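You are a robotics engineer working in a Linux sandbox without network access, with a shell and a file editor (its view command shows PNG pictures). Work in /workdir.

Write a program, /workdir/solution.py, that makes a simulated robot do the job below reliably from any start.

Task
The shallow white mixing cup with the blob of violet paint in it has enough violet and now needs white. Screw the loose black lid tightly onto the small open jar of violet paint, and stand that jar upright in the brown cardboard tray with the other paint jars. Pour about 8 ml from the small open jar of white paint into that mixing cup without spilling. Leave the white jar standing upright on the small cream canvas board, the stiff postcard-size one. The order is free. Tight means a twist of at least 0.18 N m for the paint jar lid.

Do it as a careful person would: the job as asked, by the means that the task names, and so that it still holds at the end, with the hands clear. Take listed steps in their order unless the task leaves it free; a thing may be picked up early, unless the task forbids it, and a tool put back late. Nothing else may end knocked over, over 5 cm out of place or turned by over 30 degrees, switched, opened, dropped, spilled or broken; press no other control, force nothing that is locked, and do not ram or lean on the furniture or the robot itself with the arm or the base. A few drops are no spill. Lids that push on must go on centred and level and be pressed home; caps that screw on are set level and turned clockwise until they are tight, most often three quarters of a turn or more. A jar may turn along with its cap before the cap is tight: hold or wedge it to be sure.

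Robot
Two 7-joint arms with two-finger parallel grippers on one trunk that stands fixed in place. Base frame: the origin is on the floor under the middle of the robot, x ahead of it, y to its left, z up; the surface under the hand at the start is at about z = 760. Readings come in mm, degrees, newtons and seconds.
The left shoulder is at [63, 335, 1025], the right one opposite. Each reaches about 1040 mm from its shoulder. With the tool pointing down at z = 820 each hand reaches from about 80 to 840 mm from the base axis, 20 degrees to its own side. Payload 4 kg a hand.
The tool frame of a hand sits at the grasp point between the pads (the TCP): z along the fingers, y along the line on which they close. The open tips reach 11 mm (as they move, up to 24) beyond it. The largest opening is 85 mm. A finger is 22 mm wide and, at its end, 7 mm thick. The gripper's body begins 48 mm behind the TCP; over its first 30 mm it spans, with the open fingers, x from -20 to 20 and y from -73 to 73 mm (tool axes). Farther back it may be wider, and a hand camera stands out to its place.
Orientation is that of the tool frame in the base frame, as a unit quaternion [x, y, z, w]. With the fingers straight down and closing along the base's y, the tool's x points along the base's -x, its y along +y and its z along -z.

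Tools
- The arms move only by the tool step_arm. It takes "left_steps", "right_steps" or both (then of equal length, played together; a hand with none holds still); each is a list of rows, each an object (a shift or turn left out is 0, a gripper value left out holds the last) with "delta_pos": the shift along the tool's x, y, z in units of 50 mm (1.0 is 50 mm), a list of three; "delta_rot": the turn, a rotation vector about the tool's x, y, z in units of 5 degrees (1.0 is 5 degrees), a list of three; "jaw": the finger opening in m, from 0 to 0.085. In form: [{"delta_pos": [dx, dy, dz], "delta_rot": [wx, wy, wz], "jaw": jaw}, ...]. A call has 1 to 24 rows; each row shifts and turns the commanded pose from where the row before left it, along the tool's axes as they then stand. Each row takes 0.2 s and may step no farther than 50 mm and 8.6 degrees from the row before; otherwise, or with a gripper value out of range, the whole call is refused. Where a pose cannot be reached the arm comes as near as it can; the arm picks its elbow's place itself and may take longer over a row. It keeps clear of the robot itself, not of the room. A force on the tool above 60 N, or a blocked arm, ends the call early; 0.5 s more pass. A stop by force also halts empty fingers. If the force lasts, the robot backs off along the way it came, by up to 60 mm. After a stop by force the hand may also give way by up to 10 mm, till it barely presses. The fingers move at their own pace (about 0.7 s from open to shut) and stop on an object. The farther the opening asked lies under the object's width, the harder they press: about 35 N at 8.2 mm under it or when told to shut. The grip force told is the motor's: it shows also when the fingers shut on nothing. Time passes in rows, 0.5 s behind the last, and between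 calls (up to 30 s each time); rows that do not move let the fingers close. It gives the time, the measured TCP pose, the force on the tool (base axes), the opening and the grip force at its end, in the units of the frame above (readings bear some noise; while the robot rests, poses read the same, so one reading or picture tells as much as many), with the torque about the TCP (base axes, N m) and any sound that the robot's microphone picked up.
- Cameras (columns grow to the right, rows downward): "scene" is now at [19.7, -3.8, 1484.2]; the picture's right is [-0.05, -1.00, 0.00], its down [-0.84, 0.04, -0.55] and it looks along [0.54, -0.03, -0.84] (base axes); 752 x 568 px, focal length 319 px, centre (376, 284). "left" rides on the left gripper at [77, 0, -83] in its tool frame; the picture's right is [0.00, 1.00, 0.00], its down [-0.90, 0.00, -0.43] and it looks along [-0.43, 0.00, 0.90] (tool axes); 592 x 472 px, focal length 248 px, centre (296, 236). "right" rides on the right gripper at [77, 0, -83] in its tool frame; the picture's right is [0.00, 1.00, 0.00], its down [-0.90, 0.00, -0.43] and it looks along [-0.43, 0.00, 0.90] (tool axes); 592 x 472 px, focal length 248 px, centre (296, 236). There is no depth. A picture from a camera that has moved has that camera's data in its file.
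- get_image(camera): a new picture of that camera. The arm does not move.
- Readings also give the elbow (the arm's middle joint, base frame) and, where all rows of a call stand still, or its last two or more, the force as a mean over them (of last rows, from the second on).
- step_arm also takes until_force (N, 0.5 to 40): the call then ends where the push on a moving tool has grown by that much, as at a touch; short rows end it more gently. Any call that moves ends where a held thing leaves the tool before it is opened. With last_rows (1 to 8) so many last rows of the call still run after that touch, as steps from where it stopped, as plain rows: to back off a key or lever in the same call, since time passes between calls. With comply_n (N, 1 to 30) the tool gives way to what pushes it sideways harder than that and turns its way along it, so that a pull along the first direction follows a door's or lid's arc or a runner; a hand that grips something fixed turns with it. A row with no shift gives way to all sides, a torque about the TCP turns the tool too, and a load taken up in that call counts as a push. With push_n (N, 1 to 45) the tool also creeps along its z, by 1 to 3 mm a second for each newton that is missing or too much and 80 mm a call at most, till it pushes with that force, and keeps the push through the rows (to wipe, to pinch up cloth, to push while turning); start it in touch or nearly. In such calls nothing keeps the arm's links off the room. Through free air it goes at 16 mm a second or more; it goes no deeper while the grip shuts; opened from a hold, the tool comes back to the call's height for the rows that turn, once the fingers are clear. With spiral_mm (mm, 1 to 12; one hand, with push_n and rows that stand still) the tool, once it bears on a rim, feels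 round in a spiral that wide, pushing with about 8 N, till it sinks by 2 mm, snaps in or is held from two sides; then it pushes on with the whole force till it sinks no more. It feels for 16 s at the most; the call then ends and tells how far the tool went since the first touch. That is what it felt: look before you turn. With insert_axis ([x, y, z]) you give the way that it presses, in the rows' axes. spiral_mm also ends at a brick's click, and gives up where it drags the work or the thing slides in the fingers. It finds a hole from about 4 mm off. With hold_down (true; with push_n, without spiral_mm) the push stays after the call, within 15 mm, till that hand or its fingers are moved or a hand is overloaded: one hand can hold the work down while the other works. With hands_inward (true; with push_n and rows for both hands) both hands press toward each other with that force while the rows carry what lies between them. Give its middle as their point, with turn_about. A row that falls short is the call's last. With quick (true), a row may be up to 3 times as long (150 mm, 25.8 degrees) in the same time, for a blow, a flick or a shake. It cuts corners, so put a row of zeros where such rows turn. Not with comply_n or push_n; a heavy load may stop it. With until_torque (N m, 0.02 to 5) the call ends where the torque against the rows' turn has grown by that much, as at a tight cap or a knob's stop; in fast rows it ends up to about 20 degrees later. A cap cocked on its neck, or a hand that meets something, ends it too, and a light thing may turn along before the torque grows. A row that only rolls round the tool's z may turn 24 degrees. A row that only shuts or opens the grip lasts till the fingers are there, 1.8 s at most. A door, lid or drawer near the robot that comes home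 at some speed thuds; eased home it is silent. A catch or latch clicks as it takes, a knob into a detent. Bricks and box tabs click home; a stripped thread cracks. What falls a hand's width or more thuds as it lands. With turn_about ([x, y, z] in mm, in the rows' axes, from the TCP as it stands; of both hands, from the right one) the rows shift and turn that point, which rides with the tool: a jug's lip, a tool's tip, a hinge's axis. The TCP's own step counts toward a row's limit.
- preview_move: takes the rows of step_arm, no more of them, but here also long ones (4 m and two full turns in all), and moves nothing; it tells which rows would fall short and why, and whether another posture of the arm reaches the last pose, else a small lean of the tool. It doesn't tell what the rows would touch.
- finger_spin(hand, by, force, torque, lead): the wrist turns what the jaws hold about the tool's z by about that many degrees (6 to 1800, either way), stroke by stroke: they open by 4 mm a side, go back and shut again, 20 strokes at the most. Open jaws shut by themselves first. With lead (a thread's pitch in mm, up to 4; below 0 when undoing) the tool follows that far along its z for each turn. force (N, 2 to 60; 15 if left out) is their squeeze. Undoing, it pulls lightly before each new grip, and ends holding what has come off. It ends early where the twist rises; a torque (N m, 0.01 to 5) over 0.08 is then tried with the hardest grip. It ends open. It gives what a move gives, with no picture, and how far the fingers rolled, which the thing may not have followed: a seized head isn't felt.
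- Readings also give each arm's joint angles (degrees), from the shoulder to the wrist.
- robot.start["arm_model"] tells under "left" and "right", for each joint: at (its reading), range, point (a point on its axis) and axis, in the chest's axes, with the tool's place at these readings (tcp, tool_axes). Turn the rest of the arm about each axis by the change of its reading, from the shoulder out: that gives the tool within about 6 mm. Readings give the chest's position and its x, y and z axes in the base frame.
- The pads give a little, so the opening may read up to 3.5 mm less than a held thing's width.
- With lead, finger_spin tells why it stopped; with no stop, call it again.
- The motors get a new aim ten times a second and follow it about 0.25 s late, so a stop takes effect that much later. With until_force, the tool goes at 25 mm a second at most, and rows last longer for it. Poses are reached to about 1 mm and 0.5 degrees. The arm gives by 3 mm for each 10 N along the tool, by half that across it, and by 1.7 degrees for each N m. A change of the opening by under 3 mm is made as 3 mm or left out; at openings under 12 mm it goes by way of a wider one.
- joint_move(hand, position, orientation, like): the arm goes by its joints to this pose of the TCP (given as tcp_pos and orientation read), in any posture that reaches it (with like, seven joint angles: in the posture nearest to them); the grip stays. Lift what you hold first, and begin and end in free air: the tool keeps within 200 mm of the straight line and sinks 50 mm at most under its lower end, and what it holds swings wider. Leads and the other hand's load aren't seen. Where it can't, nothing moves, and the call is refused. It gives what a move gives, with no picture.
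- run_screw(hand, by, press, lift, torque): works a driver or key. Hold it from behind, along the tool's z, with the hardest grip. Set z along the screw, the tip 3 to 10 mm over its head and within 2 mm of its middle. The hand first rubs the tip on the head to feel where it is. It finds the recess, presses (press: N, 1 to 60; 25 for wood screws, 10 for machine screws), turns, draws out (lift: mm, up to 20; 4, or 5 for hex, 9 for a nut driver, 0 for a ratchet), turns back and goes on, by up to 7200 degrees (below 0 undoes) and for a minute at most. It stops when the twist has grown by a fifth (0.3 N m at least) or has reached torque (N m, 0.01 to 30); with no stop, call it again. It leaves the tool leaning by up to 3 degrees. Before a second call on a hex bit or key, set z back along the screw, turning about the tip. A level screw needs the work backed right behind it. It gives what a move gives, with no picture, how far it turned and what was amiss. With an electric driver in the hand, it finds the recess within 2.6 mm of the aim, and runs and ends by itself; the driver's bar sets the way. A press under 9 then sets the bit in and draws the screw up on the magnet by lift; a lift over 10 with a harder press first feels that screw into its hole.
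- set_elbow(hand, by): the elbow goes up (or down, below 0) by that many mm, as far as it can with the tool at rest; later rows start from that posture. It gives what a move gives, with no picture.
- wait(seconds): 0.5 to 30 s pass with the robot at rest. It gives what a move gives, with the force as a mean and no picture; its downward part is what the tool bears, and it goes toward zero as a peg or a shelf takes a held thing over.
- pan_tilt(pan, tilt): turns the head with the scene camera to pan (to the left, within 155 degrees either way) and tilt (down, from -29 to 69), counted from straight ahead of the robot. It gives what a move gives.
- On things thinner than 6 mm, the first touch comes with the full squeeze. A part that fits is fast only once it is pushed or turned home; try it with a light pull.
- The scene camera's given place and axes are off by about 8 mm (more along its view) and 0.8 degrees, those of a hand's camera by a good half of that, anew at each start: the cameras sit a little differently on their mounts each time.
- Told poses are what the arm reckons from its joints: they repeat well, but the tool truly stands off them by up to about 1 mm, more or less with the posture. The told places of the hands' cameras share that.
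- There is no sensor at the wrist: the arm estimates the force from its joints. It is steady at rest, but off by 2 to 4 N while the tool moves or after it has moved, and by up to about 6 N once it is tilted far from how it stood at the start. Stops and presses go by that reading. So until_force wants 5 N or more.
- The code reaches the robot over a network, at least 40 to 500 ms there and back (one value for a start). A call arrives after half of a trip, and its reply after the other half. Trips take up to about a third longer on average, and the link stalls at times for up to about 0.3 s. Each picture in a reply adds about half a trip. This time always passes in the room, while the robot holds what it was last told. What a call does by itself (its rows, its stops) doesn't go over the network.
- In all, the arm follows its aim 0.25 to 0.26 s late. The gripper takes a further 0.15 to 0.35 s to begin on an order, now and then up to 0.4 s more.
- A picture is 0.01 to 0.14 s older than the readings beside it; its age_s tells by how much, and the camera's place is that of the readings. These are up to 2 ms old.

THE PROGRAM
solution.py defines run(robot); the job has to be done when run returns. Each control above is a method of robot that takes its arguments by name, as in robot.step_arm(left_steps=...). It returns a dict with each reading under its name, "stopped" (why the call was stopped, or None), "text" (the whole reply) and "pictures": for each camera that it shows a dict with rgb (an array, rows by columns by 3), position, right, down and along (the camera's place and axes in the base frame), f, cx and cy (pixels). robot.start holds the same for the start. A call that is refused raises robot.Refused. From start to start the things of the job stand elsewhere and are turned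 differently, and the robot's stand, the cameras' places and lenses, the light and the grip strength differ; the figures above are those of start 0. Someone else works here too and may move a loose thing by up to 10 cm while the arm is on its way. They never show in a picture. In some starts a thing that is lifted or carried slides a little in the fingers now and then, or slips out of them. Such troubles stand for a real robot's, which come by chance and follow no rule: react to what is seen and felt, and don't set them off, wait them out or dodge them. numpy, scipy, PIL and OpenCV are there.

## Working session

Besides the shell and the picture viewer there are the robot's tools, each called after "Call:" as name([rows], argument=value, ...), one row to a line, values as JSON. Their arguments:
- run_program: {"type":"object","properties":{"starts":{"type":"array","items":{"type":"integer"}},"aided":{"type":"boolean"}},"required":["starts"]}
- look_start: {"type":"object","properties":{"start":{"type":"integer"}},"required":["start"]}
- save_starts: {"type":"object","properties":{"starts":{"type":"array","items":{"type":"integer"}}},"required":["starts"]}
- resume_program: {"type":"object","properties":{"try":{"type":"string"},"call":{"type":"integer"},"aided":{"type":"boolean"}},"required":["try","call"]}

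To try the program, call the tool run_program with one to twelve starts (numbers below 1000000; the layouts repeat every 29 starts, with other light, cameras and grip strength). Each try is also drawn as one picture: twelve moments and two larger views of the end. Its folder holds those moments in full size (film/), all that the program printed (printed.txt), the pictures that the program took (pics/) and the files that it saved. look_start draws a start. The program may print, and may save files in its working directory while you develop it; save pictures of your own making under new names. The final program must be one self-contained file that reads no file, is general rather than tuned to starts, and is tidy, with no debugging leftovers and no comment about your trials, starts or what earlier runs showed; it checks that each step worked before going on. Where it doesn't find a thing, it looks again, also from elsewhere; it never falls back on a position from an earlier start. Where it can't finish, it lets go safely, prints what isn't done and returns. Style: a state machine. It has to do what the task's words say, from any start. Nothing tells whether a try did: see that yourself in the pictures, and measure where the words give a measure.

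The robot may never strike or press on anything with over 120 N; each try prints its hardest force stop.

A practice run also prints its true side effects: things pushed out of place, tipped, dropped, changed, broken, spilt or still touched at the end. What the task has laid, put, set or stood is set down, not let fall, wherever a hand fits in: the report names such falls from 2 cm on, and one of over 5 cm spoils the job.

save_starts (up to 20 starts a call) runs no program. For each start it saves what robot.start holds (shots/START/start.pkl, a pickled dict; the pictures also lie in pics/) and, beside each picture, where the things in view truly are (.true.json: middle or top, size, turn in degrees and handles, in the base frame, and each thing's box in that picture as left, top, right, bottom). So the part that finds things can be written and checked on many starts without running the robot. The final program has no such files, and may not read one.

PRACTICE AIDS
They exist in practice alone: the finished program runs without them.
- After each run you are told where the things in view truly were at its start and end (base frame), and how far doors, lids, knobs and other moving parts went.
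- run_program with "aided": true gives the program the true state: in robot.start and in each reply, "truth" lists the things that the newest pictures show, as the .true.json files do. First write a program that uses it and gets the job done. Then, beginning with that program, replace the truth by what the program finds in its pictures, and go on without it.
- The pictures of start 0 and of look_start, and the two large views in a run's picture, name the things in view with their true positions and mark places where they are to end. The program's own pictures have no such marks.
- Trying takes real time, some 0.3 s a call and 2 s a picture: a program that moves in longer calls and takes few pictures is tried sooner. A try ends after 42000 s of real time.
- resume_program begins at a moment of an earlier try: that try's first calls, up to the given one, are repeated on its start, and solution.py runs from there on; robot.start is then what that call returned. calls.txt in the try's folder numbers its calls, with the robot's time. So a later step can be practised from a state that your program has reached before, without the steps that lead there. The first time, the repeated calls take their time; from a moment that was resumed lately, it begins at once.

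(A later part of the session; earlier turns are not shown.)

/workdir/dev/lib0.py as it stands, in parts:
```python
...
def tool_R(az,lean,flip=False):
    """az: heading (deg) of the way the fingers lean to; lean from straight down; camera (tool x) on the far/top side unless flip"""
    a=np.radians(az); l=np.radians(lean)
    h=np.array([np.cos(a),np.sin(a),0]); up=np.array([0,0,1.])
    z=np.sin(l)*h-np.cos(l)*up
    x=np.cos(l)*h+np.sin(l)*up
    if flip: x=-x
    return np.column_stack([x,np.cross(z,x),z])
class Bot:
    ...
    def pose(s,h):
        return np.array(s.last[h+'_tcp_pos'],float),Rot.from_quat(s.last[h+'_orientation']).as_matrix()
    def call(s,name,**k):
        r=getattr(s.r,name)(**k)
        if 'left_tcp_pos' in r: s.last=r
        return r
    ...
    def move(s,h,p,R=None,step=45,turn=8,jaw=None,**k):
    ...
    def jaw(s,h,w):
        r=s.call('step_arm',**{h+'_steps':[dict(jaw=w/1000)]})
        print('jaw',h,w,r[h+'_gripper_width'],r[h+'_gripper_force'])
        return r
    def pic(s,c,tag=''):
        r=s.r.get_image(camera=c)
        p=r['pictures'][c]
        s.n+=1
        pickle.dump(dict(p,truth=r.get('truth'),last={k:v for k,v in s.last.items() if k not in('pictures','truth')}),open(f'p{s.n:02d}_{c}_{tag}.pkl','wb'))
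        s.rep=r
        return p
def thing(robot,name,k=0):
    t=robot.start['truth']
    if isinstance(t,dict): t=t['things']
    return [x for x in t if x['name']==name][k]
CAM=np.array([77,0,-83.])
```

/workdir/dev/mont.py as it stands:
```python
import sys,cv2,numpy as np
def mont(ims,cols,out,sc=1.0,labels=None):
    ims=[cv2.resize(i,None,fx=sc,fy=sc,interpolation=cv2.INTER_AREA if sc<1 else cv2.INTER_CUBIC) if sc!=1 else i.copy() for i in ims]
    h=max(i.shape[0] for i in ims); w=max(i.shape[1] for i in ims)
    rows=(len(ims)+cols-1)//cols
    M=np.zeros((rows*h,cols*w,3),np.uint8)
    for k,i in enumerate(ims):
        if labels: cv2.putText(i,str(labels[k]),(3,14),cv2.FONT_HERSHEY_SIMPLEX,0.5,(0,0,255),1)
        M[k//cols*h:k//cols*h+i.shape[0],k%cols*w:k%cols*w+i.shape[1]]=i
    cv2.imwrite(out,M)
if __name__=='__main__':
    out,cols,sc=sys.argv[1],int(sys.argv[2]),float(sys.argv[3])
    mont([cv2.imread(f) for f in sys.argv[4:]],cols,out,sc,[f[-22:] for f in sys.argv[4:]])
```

View /workdir/dev/a.png

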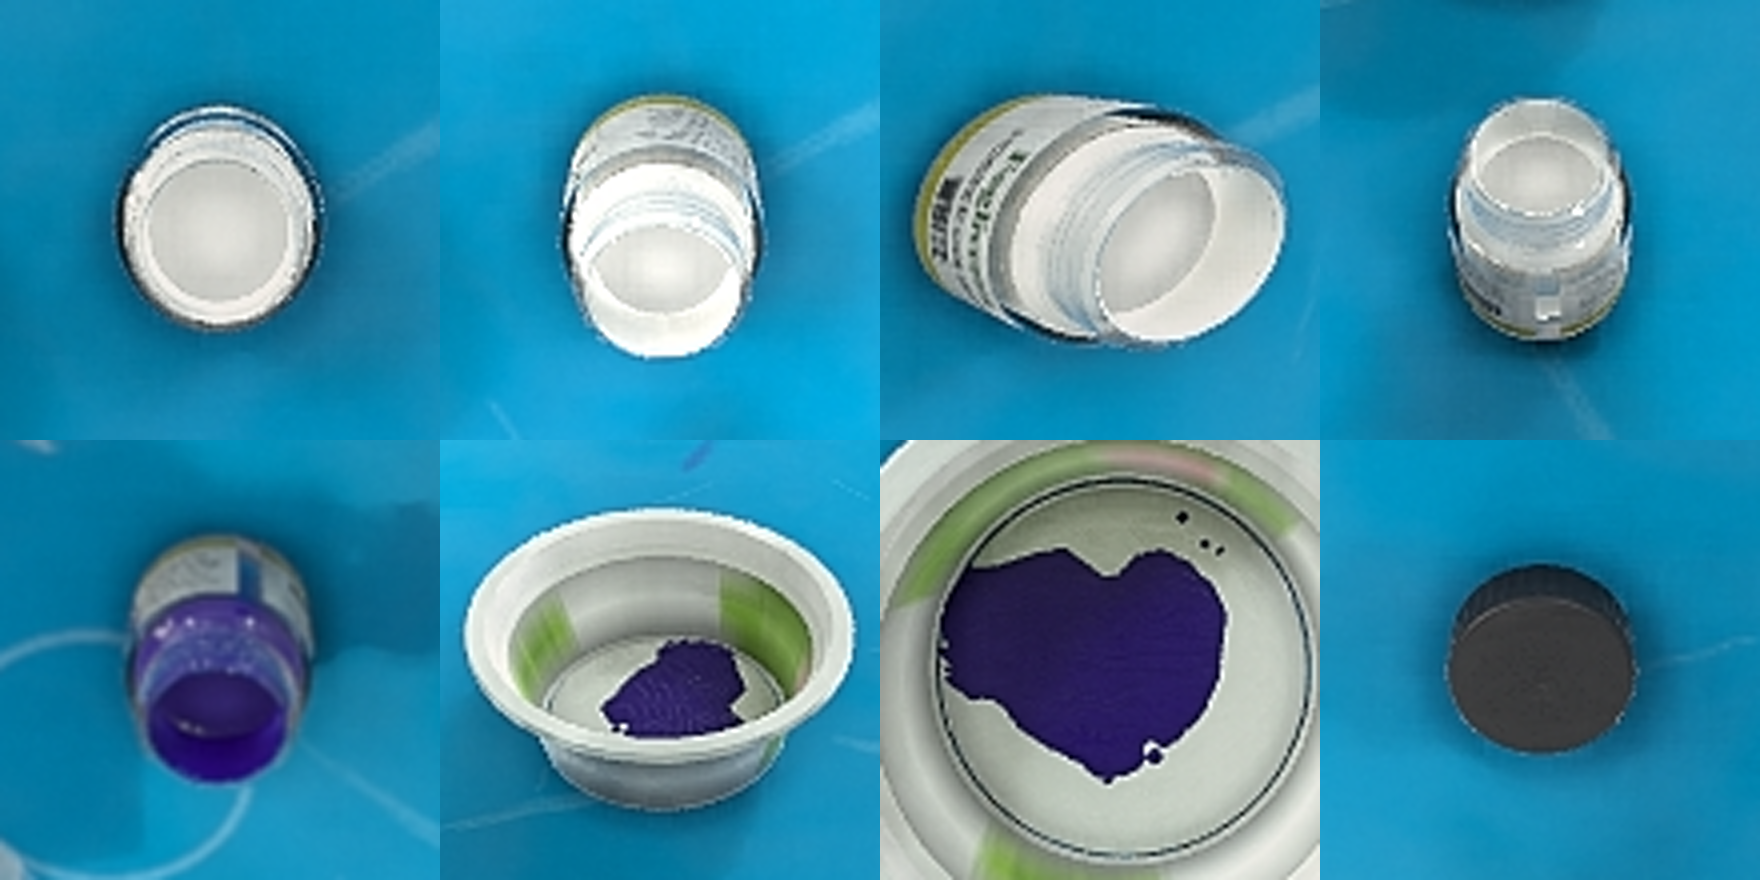

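```bash
cd /workdir; cat > dev/e2.py <<'E'
def run(robot):
    b=Bot(robot)
    w=np.array(thing(robot,'white paint jar')['centre']); w[2]=760
    c=np.array(thing(robot,'mixing cup')['centre']); c[2]=760
    az=-90
    R=tool_R(az,60)
    g=w+[0,0,18]-R[:,2]*10
    rows=b.rows('left',g+[0,0,100],R,step=1000,turn=100)
    r=robot.preview_move(left_steps=rows); print(r['text']); print({k:v for k,v in r.items() if k not in('truth','pictures','text')})
    b.move('right',[430,-350,1000])
    b.move('left',g+[0,0,100]-R[:,2]*50,R)
    b.move('left',g-R[:,2]*50,R); b.pic('left','pre')
    b.move('left',g,R,step=15,jaw=50); b.pic('left','at')
    b.jaw('left',0); b.pic('left','grip')
    b.move('left',g+[0,0,50],R,step=8); b.pic('left','lift')
    # the other camera from the side
    R2=tool_R(20,50)
    cam=c+[-110,-45,95]
    b.move('right',[400,-250,950],tool_R(60,40))
    R2=tool_R(150,45)
    cam=c+[110,-90,130]
    b.move('right',cam-R2@CAM+[0,-50,50],R2)
    b.move('right',cam-R2@CAM,R2); b.pic('right','side')
    p,Q=b.pose('left')
    h=np.array([np.cos(np.radians(az)),np.sin(np.radians(az)),0])
    lip_t=Q.T@(w+[0,0,38+50]+h*12-p)
    print('lip',lip_t)
    for th in [0,10,20,30,35,40,45,50,55,60,65,70,75,80,85,90,95,100]:
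        Rt=tool_R(az,60-th)
        lip=c-h*8+[0,0,42+38*max(0,np.cos(np.radians(th)))]
        b.move('left',lip-Rt@lip_t,Rt,step=8,turn=2)
        b.call('wait',seconds=3)
        print(th,b.last['left_ft_force'],b.last['left_ft_torque'],b.last.get('sound'))
        b.pic('left',f't{th}'); b.pic('right',f't{th}')
    print(b.last['text']); print(b.rep['truth'])
    for th in [70,40,0]:
        Rt=tool_R(az,60-th)
        lip=c-h*8+[0,0,42+38*max(0,np.cos(np.radians(th)))]
        b.move('left',lip-Rt@lip_t,Rt,step=8,turn=4)
    b.move('left',g+[0,0,50],R,step=15); b.pic('left','back');b.pic('right','back')
E
cat dev/lib0.py dev/e2.py > solution.py
```

```text
(no output)
```

Call:
run_program(starts=[8], aided=true)

```text
start 8: the program ran to its end; ended at 149 s after 93 calls; force stops 0; side effects: jar white is still touched; picture: runs/004_start8/film.png
truly, at the start (base frame, mm): violet paint jar middle [612.0, -227.0, 779.0], turned -90.0 degrees; paint tray top [713.0, -79.0, 761.0], turned 90.0 degrees; white paint jar middle [409.0, 173.0, 779.0], turned -42.0 degrees; mixing cup middle [435.0, 28.0, 775.0], turned -96.0 degrees; postcard-size canvas board middle [356.0, -327.0, 762.0], turned -102.0 degrees; bottle cap middle [520.0, 150.0, 766.0], turned -90.0 degrees; paint jar lid middle [600.0, 140.0, 765.0], turned -90.0 degrees; grass painting middle [561.0, -50.0, 760.0], its own corners [[487.0, 53.0, 760.0], [490.0, -158.0, 760.0], [638.0, -154.0, 760.0], [637.0, 55.0, 760.0]], 100% lying open; blank drawing sheet middle [545.0, 335.0, 760.0], its own corners [[464.0, 435.0, 760.0], [479.0, 225.0, 760.0], [626.0, 235.0, 760.0], [611.0, 445.0, 760.0]], 100% lying open; spare mixing cup middle [560.0, -355.0, 775.0],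 turned -50.0 degrees; paint jar lid middle [686.0, -154.0, 796.0], turned 102.0 degrees; paint jar lid middle [740.0, -4.0, 796.0], turned 85.0 degrees; paint jar lid middle [686.0, -104.0, 796.0], turned 68.0 degrees; black paint jar middle [686.0, -154.0, 781.0], turned 102.0 degrees; blue paint jar middle [740.0, -4.0, 781.0], turned 85.0 degrees; paint jar lid middle [740.0, -54.0, 796.0], turned 110.0 degrees
truly, at the end (base frame, mm): violet paint jar middle [612.0, -227.0, 779.0], turned -90.0 degrees; paint tray top [713.0, -79.0, 761.0], turned 90.0 degrees; white paint jar middle [407.0, 175.0, 829.0], turned -45.0 degrees; mixing cup middle [435.0, 28.0, 775.0], turned -96.0 degrees; postcard-size canvas board middle [356.0, -327.0, 762.0], turned -102.0 degrees; grass painting middle [561.0, -51.0, 760.0], its own corners [[488.0, 53.0, 760.0], [490.0, -158.0, 760.0], [638.0, -155.0, 760.0], [638.0, 55.0, 760.0]], 100% lying open; bottle cap middle [520.0, 150.0, 766.0], turned -90.0 degrees; pink paint jar middle [686.0, -104.0, 781.0], turned 68.0 degrees; paint jar lid middle [686.0, -104.0, 796.0], turned 68.0 degrees; black paint jar middle [686.0, -154.0, 781.0], turned 102.0 degrees; paint tray middle [713.0, -79.0, 769.0], turned 90.0 degrees; paint jar lid middle [686.0, -154.0, 796.0], turned 102.0 degrees; yellow paint jar middle [740.0, -54.0, 781.0], turned 110.0 degrees; paint jar lid middle [740.0, -54.0, 796.0], turned 110.0 degrees; red paint jar middle [740.0, -104.0, 781.0], turned 76.0 degrees; paint jar lid middle [740.0, -104.0, 796.0], turned 76.0 degrees
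0, 85.0, 30.0], 'yaw': -96.0, 'tilt': 0, 'foot_top_z': [760.0, 790.0]}, {'name': 'postcard-size canvas board', 'centre': [356.0, -327.0, 762.0], 'size': [150.0, 100.0, 4.0], 'yaw': -102.0, 'tilt': 0, 'foot_top_z': [760.0, 764.0]}, {'name': 'grass painting', 'centre': [561.0, -51.0, 760.0], 'corners': [[638.0, -155.0, 760.0], [638.0, 55.0, 760.0], [488.0, 53.0, 760.0], [490.0, -158.0, 760.0]], 'top_z': 760.0, 'own_corners': [[488.0, 53.0, 760.0], [490.0, -158.0, 760.0], [638.0, -155.0, 760.0], [638.0, 55.0, 760.0]], 'lies_open': 1.0}, {'name': 'bottle cap', 'centre': [520.0, 150.0, 766.0], 'size': [28.0, 28.0, 13.0], 'yaw': -90.0, 'tilt': 0, 'foot_top_z': [760.0, 773.0]}, {'name': 'pink paint jar', 'centre': [686.0, -104.0, 781.0], 'size': [31.0, 31.0, 38.0], 'yaw': 68.0, 'tilt': 0, 'foot_top_z': [762.0, 800.0]}, {'name': 'paint jar lid', 'centre': [686.0, -104.0, 796.0], 'size': [29.0, 29.0, 10.0], 'yaw': 68.0, 'tilt': 0, 'foot_top_z': [791.0, 801.0]}, {'name': 'black paint jar', 'centre': [686.0, -154.0, 781.0], 'size': [31.0, 31.0, 38.0], 'yaw': 102.0, 'tilt': 0, 'foot_top_z': [762.0, 800.0]}, {'name': 'paint tray', 'centre': [713.0, -79.0, 769.0], 'size': [215.0, 110.0, 18.0], 'yaw': 90.0, 'tilt': 0, 'foot_top_z': [760.0, 778.0]}, {'name': 'paint jar lid', 'centre': [686.0, -154.0, 796.0], 'size': [29.0, 29.0, 10.0], 'yaw': 102.0, 'tilt': 0, 'foot_top_z': [791.0, 801.0]}, {'name': 'paint jar lid', 'centre': [600.0, 140.0, 765.0], 'size': [29.0, 29.0, 10.0], 'yaw': -90.0, 'tilt': 0, 'foot_top_z': [760.0, 770.0]}, {'name': 'yellow paint jar', 'centre': [740.0, -54.0, 781.0], 'size': [31.0, 31.0, 38.0], 'yaw': 110.0, 'tilt': 0, 'foot_top_z': [762.0, 800.0]}, {'name': 'paint jar lid', 'centre': [740.0, -54.0, 796.0], 'size': [29.0, 29.0, 10.0], 'yaw': 110.0, 'tilt': 0, 'foot_top_z':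 [791.0, 801.0]}, {'name': 'red paint jar', 'centre': [740.0, -104.0, 781.0], 'size': [31.0, 31.0, 38.0], 'yaw': 76.0, 'tilt': 0, 'foot_top_z': [762.0, 800.0]}]
move left [435.1  56.5 828.5] err [ 0.6 -0.2  0. ] 0.5 F [1.7, -0.1, -0.9] J [54.8, 40.7, 21.9, 94.2, -7.3, 53.4, 57.2] t 139.9 []
move left [435.1  60.5 832.5] err [-0.5  0.1 -0.3] 0.4 F [1.3, 1.1, -1.7] J [22.0, 32.8, -1.9, 111.6, -34.0, 32.4, 95.0] t 142.3 []
move left [435.1  55.7 825.4] err [1. 0. 0.] 0.5 F [1.9, 1.5, -1.2] J [-28.5, 62.1, -42.8, 119.2, -65.3, 25.5, 157.9] t 145.2 []
move left [409.  181.7 833. ] err [-0.5  0.3  1.1] 0.2 F [2.8, 1.6, -1.9] J [-41.5, 55.3, -31.7, 121.0, -49.3, 41.9, 154.2] t 147.8 []
```

```bash
cd /workdir; cut -c1-260 runs/004_start8/printed.txt | grep -v '^\(left\|right\|chest\|head\)'; cat > dev/pk.py <<'E'
import pickle,glob,cv2,numpy as np,sys
sys.path.insert(0,'/workdir/dev')
from mont import mont
def load(pat):
    fs=sorted(glob.glob(pat)); return fs,[pickle.load(open(f,'rb')) for f in fs]
def bgr(p): return np.ascontiguousarray(p['rgb'][:,:,::-1])
if __name__=='__main__':
    out,cols,sc,pat=sys.argv[1],int(sys.argv[2]),float(sys.argv[3]),sys.argv[4]
    fs,ps=load(pat)
    ims=[bgr(p) for p in ps]
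    if len(sys.argv)>5:
        x0,y0,x1,y1=map(int,sys.argv[5:9]); ims=[i[y0:y1,x0:x1] for i in ims]
    mont(ims,cols,out,sc,[f.split('/')[-1][:-4] for f in fs])
E
python3 dev/pk.py dev/a.png 6 1.25 'runs/004_start8/p*left*.pkl' 176 130 416 400;python3 dev/pk.py dev/b.png 5 1.25 'runs/004_start8/p*right*.pkl' 146 90 426 340
```

```text
every row is in reach
{'stopped': None, 'every row is in reach': ''}
move right [ 430. -350. 1000.] err [0.5 1.  0.2] 0.1 F [1.6, -2.9, -1.3] J [-49.0, 21.8, -62.1, 101.1, 20.5, 69.5, 161.4] t 2.5 []
move left [409. 225. 908.] err [0.4 0.  0.4] 0.1 F [2.1, 2.8, -0.4] J [-42.1, 42.0, -23.9, 117.7, -46.7, 59.8, 148.1] t 6.1 []
move left [409. 225. 808.] err [ 0.   0.6 -0.5] 0.3 F [2.5, 1.7, 0.2] J [-40.9, 57.2, -22.0, 117.0, -48.0, 49.6, 159.4] t 7.5 []
move left [409.  181.7 783. ] err [ 0.  -0.3 -0.8] 0.3 F [0.9, 2.2, 0.1] J [-40.4, 63.3, -29.5, 119.4, -51.2, 38.0, 160.9] t 9.5 []
jaw left 0 30.3 21.1
move left [409.  181.7 833. ] err [ 0.  -0.9  0.3] 0.3 F [0.6, 1.9, -0.6] J [-40.5, 55.1, -30.6, 120.7, -50.0, 42.7, 154.7] t 14.5 []
move right [ 400. -250.  950.] err [-0.4  0.   0.1] 0.2 F [0.3, -3.0, -1.0] J [-67.5, 17.3, -55.6, 132.7, -46.1, 34.4, 112.6] t 18.9 []
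move right [ 541.3 -109.9  826.9] err [ 0.2 -0.7 -0.9] 0.3 F [0.0, -0.3, -2.8] J [-2.6, 74.8, -41.1, 43.7, 5.6, 99.0, 127.3] t 22.1 []
move right [541.3 -59.9 776.9] err [-0.  -0.5  0.6] 0.3 F [0.4, -1.1, -2.0] J [2.5, 79.9, -40.5, 40.3, 5.5, 95.0, 126.0] t 24.0 []
lip [22.51597586  0.13910788  9.71089492]
move left [435.1  55.7 825.4] err [-0.9 -0.2  0.2] 0.3 F [3.0, 1.3, -3.3] J [-27.9, 61.4, -42.0, 119.5, -66.7, 26.0, 158.3] t 28.4 []
0 [3.0, 1.3, -3.4] [-0.64, 0.45, -0.25] None
move left [435.1  57.9 828.4] err [ 0.9 -0.2 -0.3] 0.2 F [0.7, 0.8, -0.8] J [-20.1, 51.1, -36.8, 119.3, -63.0, 24.8, 146.2] t 34.8 []
10 [0.8, 0.9, -0.8] [-0.17, 0.09, -0.1] None
move left [435.1  59.5 830.7] err [ 0.1  0.3 -0.1] 0.3 F [3.1, 2.5, -0.3] J [-9.3, 42.1, -28.3, 118.5, -56.6, 25.0, 131.5] t 41.2 []
20 [3.2, 2.5, -0.3] [-0.38, 0.3, -0.26] None
move left [435.1  60.4 832.1] err [-0.1 -0.7  1.2] 0.2 F [0.4, 2.1, -0.8] J [5.8, 35.4, -15.5, 115.6, -45.8, 28.0, 112.7] t 47.9 []
30 [0.9, 2.2, -0.8] [-0.22, 0.13, -0.01] None
move left [435.1  60.5 832.4] err [ 0.7 -0.6 -0.2] 0.4 F [1.2, 0.9, -0.6] J [14.5, 33.7, -8.3, 113.5, -39.2, 29.9, 102.6] t 54.0 []
35 [1.2, 0.8, -0.6] [-0.02, 0.15, -0.01] None
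move left [435.1  60.5 832.5] err [-0.2  0.6  0.7] 0.2 F [1.4, 2.6, -2.8] J [21.7, 32.6, -2.4, 111.9, -33.4, 31.7, 94.4] t 60.0 []
40 [1.4, 2.7, -2.8] [-0.45, 0.19, -0.06] None
move left [435.1  60.3 832.4] err [-0.  -0.4 -0.9] 0.3 F [1.4, 1.9, -0.3] J [29.2, 32.6, 3.4, 109.7, -27.6, 33.8, 86.1] t 66.1 []
45 [1.3, 1.9, -0.4] [-0.18, 0.29, 0.05] None
move left [435.1  59.9 832.1] err [0.5 0.2 0.8] 0.4 F [1.9, 1.5, -1.9] J [35.2, 33.0, 8.1, 107.0, -22.4, 37.4, 79.0] t 72.2 []
50 [2.0, 1.8, -1.7] [-0.24, 0.23, 0.03] None
move left [435.1  59.3 831.5] err [-0.5  0.  -0.7] 0.2 F [1.1, 0.9, -2.1] J [41.6, 34.4, 12.6, 104.0, -17.2, 41.0, 71.7] t 78.2 []
55 [1.2, 1.0, -2.3] [-0.05, 0.26, 0.01] None
move left [435.1  58.5 830.7] err [1.1 0.3 0.4] 0.2 F [2.0, 1.4, -0.9] J [46.4, 36.1, 16.0, 100.7, -13.1, 45.1, 66.0] t 84.2 []
60 [2.0, 1.4, -0.9] [-0.11, 0.42, 0.07] None
move left [435.1  57.6 829.7] err [-0.8 -0.2 -0.6] 0.1 F [1.6, 1.2, -2.0] J [51.3, 38.3, 20.0, 97.8, -10.9, 49.1, 62.3] t 90.5 []
65 [1.6, 1.2, -2.0] [-0.11, 0.26, 0.16] None
move left [435.1  56.5 828.5] err [ 0.9 -0.4  0.3] 0.3 F [0.4, 1.4, -4.0] J [54.6, 40.7, 22.1, 94.1, -7.9, 53.5, 58.4] t 96.6 []
70 [0.4, 1.5, -4.0] [-0.08, 0.08, 0.14] None
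move left [435.1  55.2 827. ] err [-0.4 -0.3  0.2] 0.4 F [-0.2, 0.2, -1.8] J [57.7, 43.7, 23.8, 90.3, -5.1, 58.5, 54.7] t 102.6 []
75 [-0.3, -0.6, -2.9] [0.14, 0.0, 0.04] None
move left [435.1  53.8 825.4] err [-0.2 -0.6 -0.1] 0.3 F [0.2, -0.3, -1.5] J [59.9, 46.6, 25.1, 86.6, -3.3, 62.9, 51.7] t 108.6 []
80 [0.1, -0.3, -1.4] [0.05, 0.22, 0.1] None
move left [435.1  52.3 823.6] err [ 0.3  0.3 -0.2] 0.3 F [-0.2, 0.6, -1.8] J [61.8, 49.9, 26.1, 82.4, -1.1, 67.9, 49.6] t 114.6 []
85 [-0.3, 0.6, -1.6] [-0.06, -0.02, 0.16] None
move left [435.1  50.6 821.7] err [-0.4  0.1  0.4] 0.4 F [-0.3, 0.4, -2.3] J [63.2, 53.1, 27.0, 78.4, 0.2, 72.7, 47.4] t 120.6 []
90 [-0.3, 0.4, -2.1] [0.13, 0.09, 0.11] None
move left [435.1  48.9 822.9] err [-0.2  0.1 -0.8] 0.5 F [0.3, 0.5, -2.0] J [64.5, 56.9, 27.6, 73.4, 2.2, 78.6, 46.1] t 126.8 []
95 [0.3, 0.5, -1.8] [0.03, 0.08, 0.12] None
move left [435.1  47.  823.9] err [ 0.3 -0.2  0.7] 0.3 F [0.1, -0.6, -2.3] J [65.1, 60.0, 28.2, 68.9, 3.4, 83.9, 45.2] t 132.9 []
100 [0.1, -0.5, -2.4] [0.22, 0.17, 0.17] None
time: 136.6
[{'name': 'violet paint jar', 'centre': [612.0, -227.0, 779.0], 'size': [31.0, 31.0, 38.0], 'yaw': -90.0, 'tilt': 0, 'foot_top_z': [760.0, 798.0]}, {'name': 'paint tray', 'top': [713.0, -79.0, 761.0], 'size': [207.0, 102.0], 'yaw': 90.0}, {'name': 'white paint
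move left [435.1  56.5 828.5] err [ 0.6 -0.2  0. ] 0.5 F [1.7, -0.1, -0.9] J [54.8, 40.7, 21.9, 94.2, -7.3, 53.4, 57.2] t 139.9 []
move left [435.1  60.5 832.5] err [-0.5  0.1 -0.3] 0.4 F [1.3, 1.1, -1.7] J [22.0, 32.8, -1.9, 111.6, -34.0, 32.4, 95.0] t 142.3 []
move left [435.1  55.7 825.4] err [1. 0. 0.] 0.5 F [1.9, 1.5, -1.2] J [-28.5, 62.1, -42.8, 119.2, -65.3, 25.5, 157.9] t 145.2 []
move left [409.  181.7 833. ] err [-0.5  0.3  1.1] 0.2 F [2.8, 1.6, -1.9] J [-41.5, 55.3, -31.7, 121.0, -49.3, 41.9, 154.2] t 147.8 []
```

View /workdir/dev/a.png

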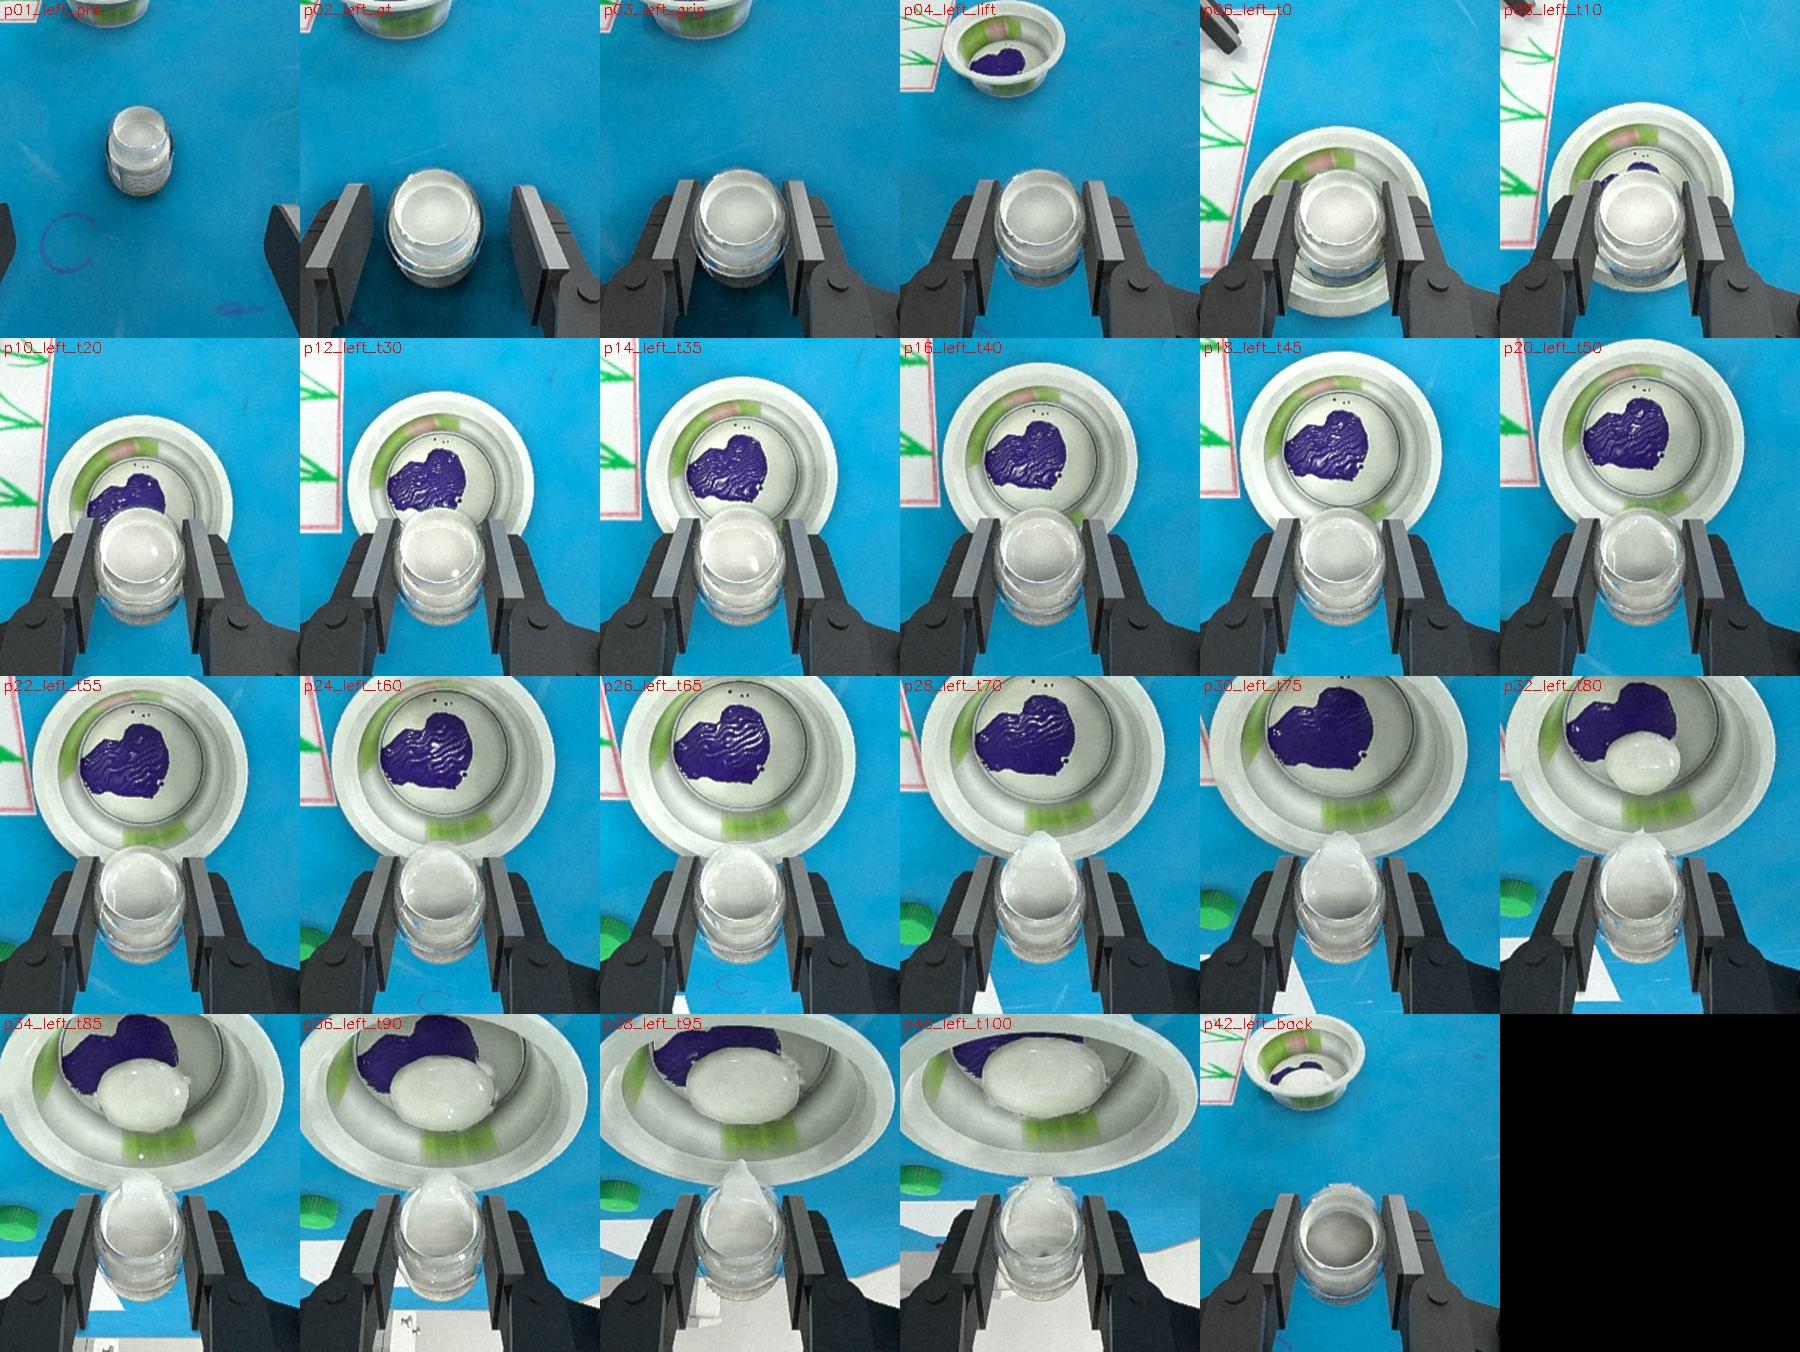

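View /workdir/dev/b.png

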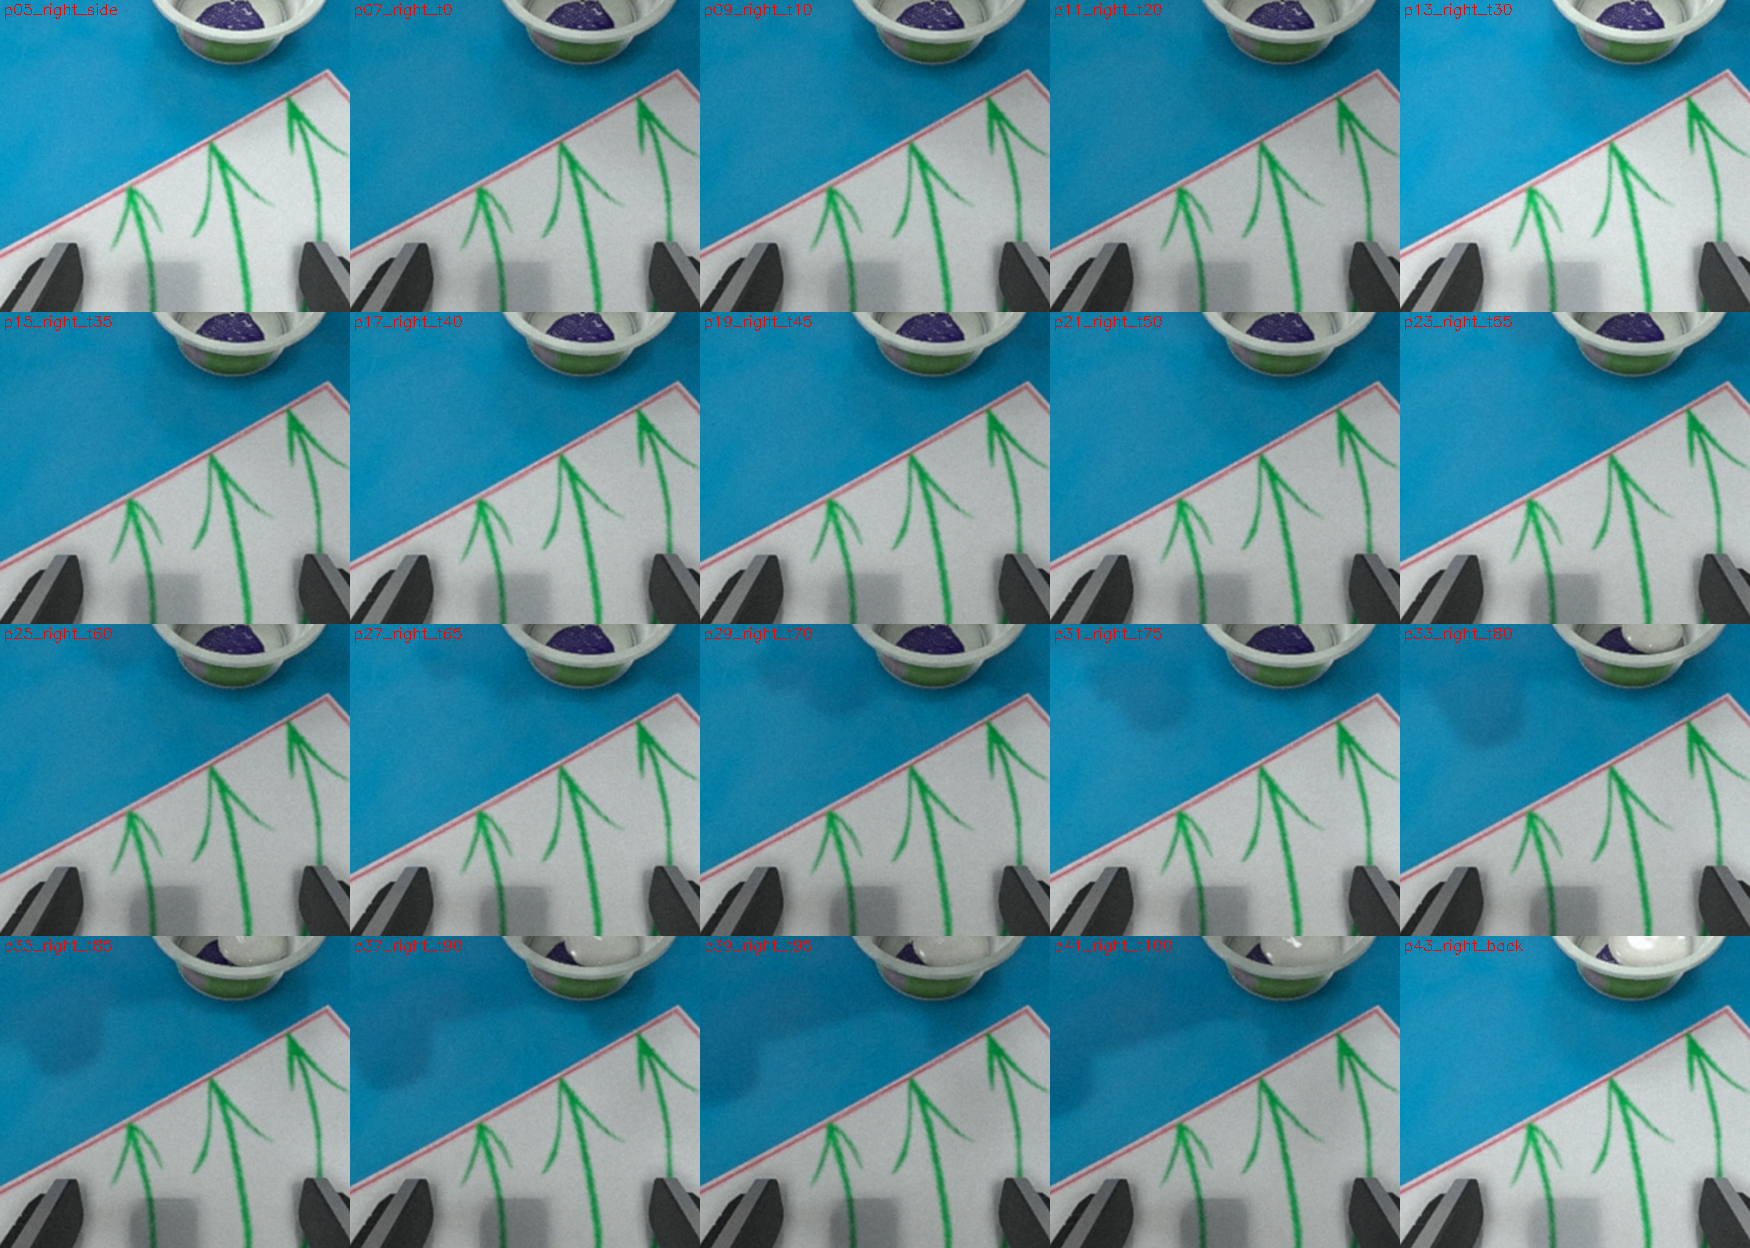

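```bash
cd /workdir; python3 dev/pk.py dev/a.png 4 3 'runs/004_start8/p[34]*left*.pkl' 216 110 376 370;python3 dev/pk.py dev/b.png 4 3 'runs/004_start8/p[234][13579]*right*.pkl' 270 0 420 150; ls -la --time-style=full-iso runs/004_start8/*.pkl | awk '{print $7,$9}' | head -50
```

```text
00:48:26.288225334 runs/004_start8/p01_left_pre.pkl
00:48:29.351539845 runs/004_start8/p02_left_at.pkl
00:48:33.874522890 runs/004_start8/p03_left_grip.pkl
00:48:39.662523134 runs/004_start8/p04_left_lift.pkl
00:49:02.374524092 runs/004_start8/p05_right_side.pkl
00:49:19.835157864 runs/004_start8/p06_left_t0.pkl
00:49:21.172013230 runs/004_start8/p07_right_t0.pkl
00:49:33.893479399 runs/004_start8/p08_left_t10.pkl
00:49:35.314525481 runs/004_start8/p09_right_t10.pkl
00:49:56.912428864 runs/004_start8/p10_left_t20.pkl
00:49:58.190284518 runs/004_start8/p11_right_t20.pkl
00:50:20.362688647 runs/004_start8/p12_left_t30.pkl
00:50:21.776144628 runs/004_start8/p13_right_t30.pkl
00:50:34.167668411 runs/004_start8/p14_left_t35.pkl
00:50:35.682528027 runs/004_start8/p15_right_t35.pkl
00:50:57.831015826 runs/004_start8/p16_left_t40.pkl
00:50:59.286529023 runs/004_start8/p17_right_t40.pkl
00:51:11.260668562 runs/004_start8/p18_left_t45.pkl
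00:51:12.761041065 runs/004_start8/p19_right_t45.pkl
00:51:33.801802424 runs/004_start8/p20_left_t50.pkl
00:51:35.209544231 runs/004_start8/p21_right_t50.pkl
00:51:48.490077960 runs/004_start8/p22_left_t55.pkl
00:51:49.881749216 runs/004_start8/p23_right_t55.pkl
00:52:09.693223976 runs/004_start8/p24_left_t60.pkl
00:52:11.098597121 runs/004_start8/p25_right_t60.pkl
00:52:24.805857285 runs/004_start8/p26_left_t65.pkl
00:52:26.278532692 runs/004_start8/p27_right_t65.pkl
00:52:45.614104528 runs/004_start8/p28_left_t70.pkl
00:52:46.931457951 runs/004_start8/p29_right_t70.pkl
00:52:58.955867531 runs/004_start8/p30_left_t75.pkl
00:53:00.286704623 runs/004_start8/p31_right_t75.pkl
00:53:57.313902592 runs/004_start8/p32_left_t80.pkl
00:54:02.913563067 runs/004_start8/p33_right_t80.pkl
00:54:42.080608832 runs/004_start8/p34_left_t85.pkl
00:54:43.654546287 runs/004_start8/p35_right_t85.pkl
00:55:19.014762879 runs/004_start8/p36_left_t90.pkl
00:55:20.715185845 runs/004_start8/p37_right_t90.pkl
00:55:51.133938582 runs/004_start8/p38_left_t95.pkl
00:55:52.746651516 runs/004_start8/p39_right_t95.pkl
00:56:20.751813477 runs/004_start8/p40_left_t100.pkl
00:56:22.305176458 runs/004_start8/p41_right_t100.pkl
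00:58:16.446559188 runs/004_start8/p42_left_back.pkl
00:58:18.124538638 runs/004_start8/p43_right_back.pkl
```

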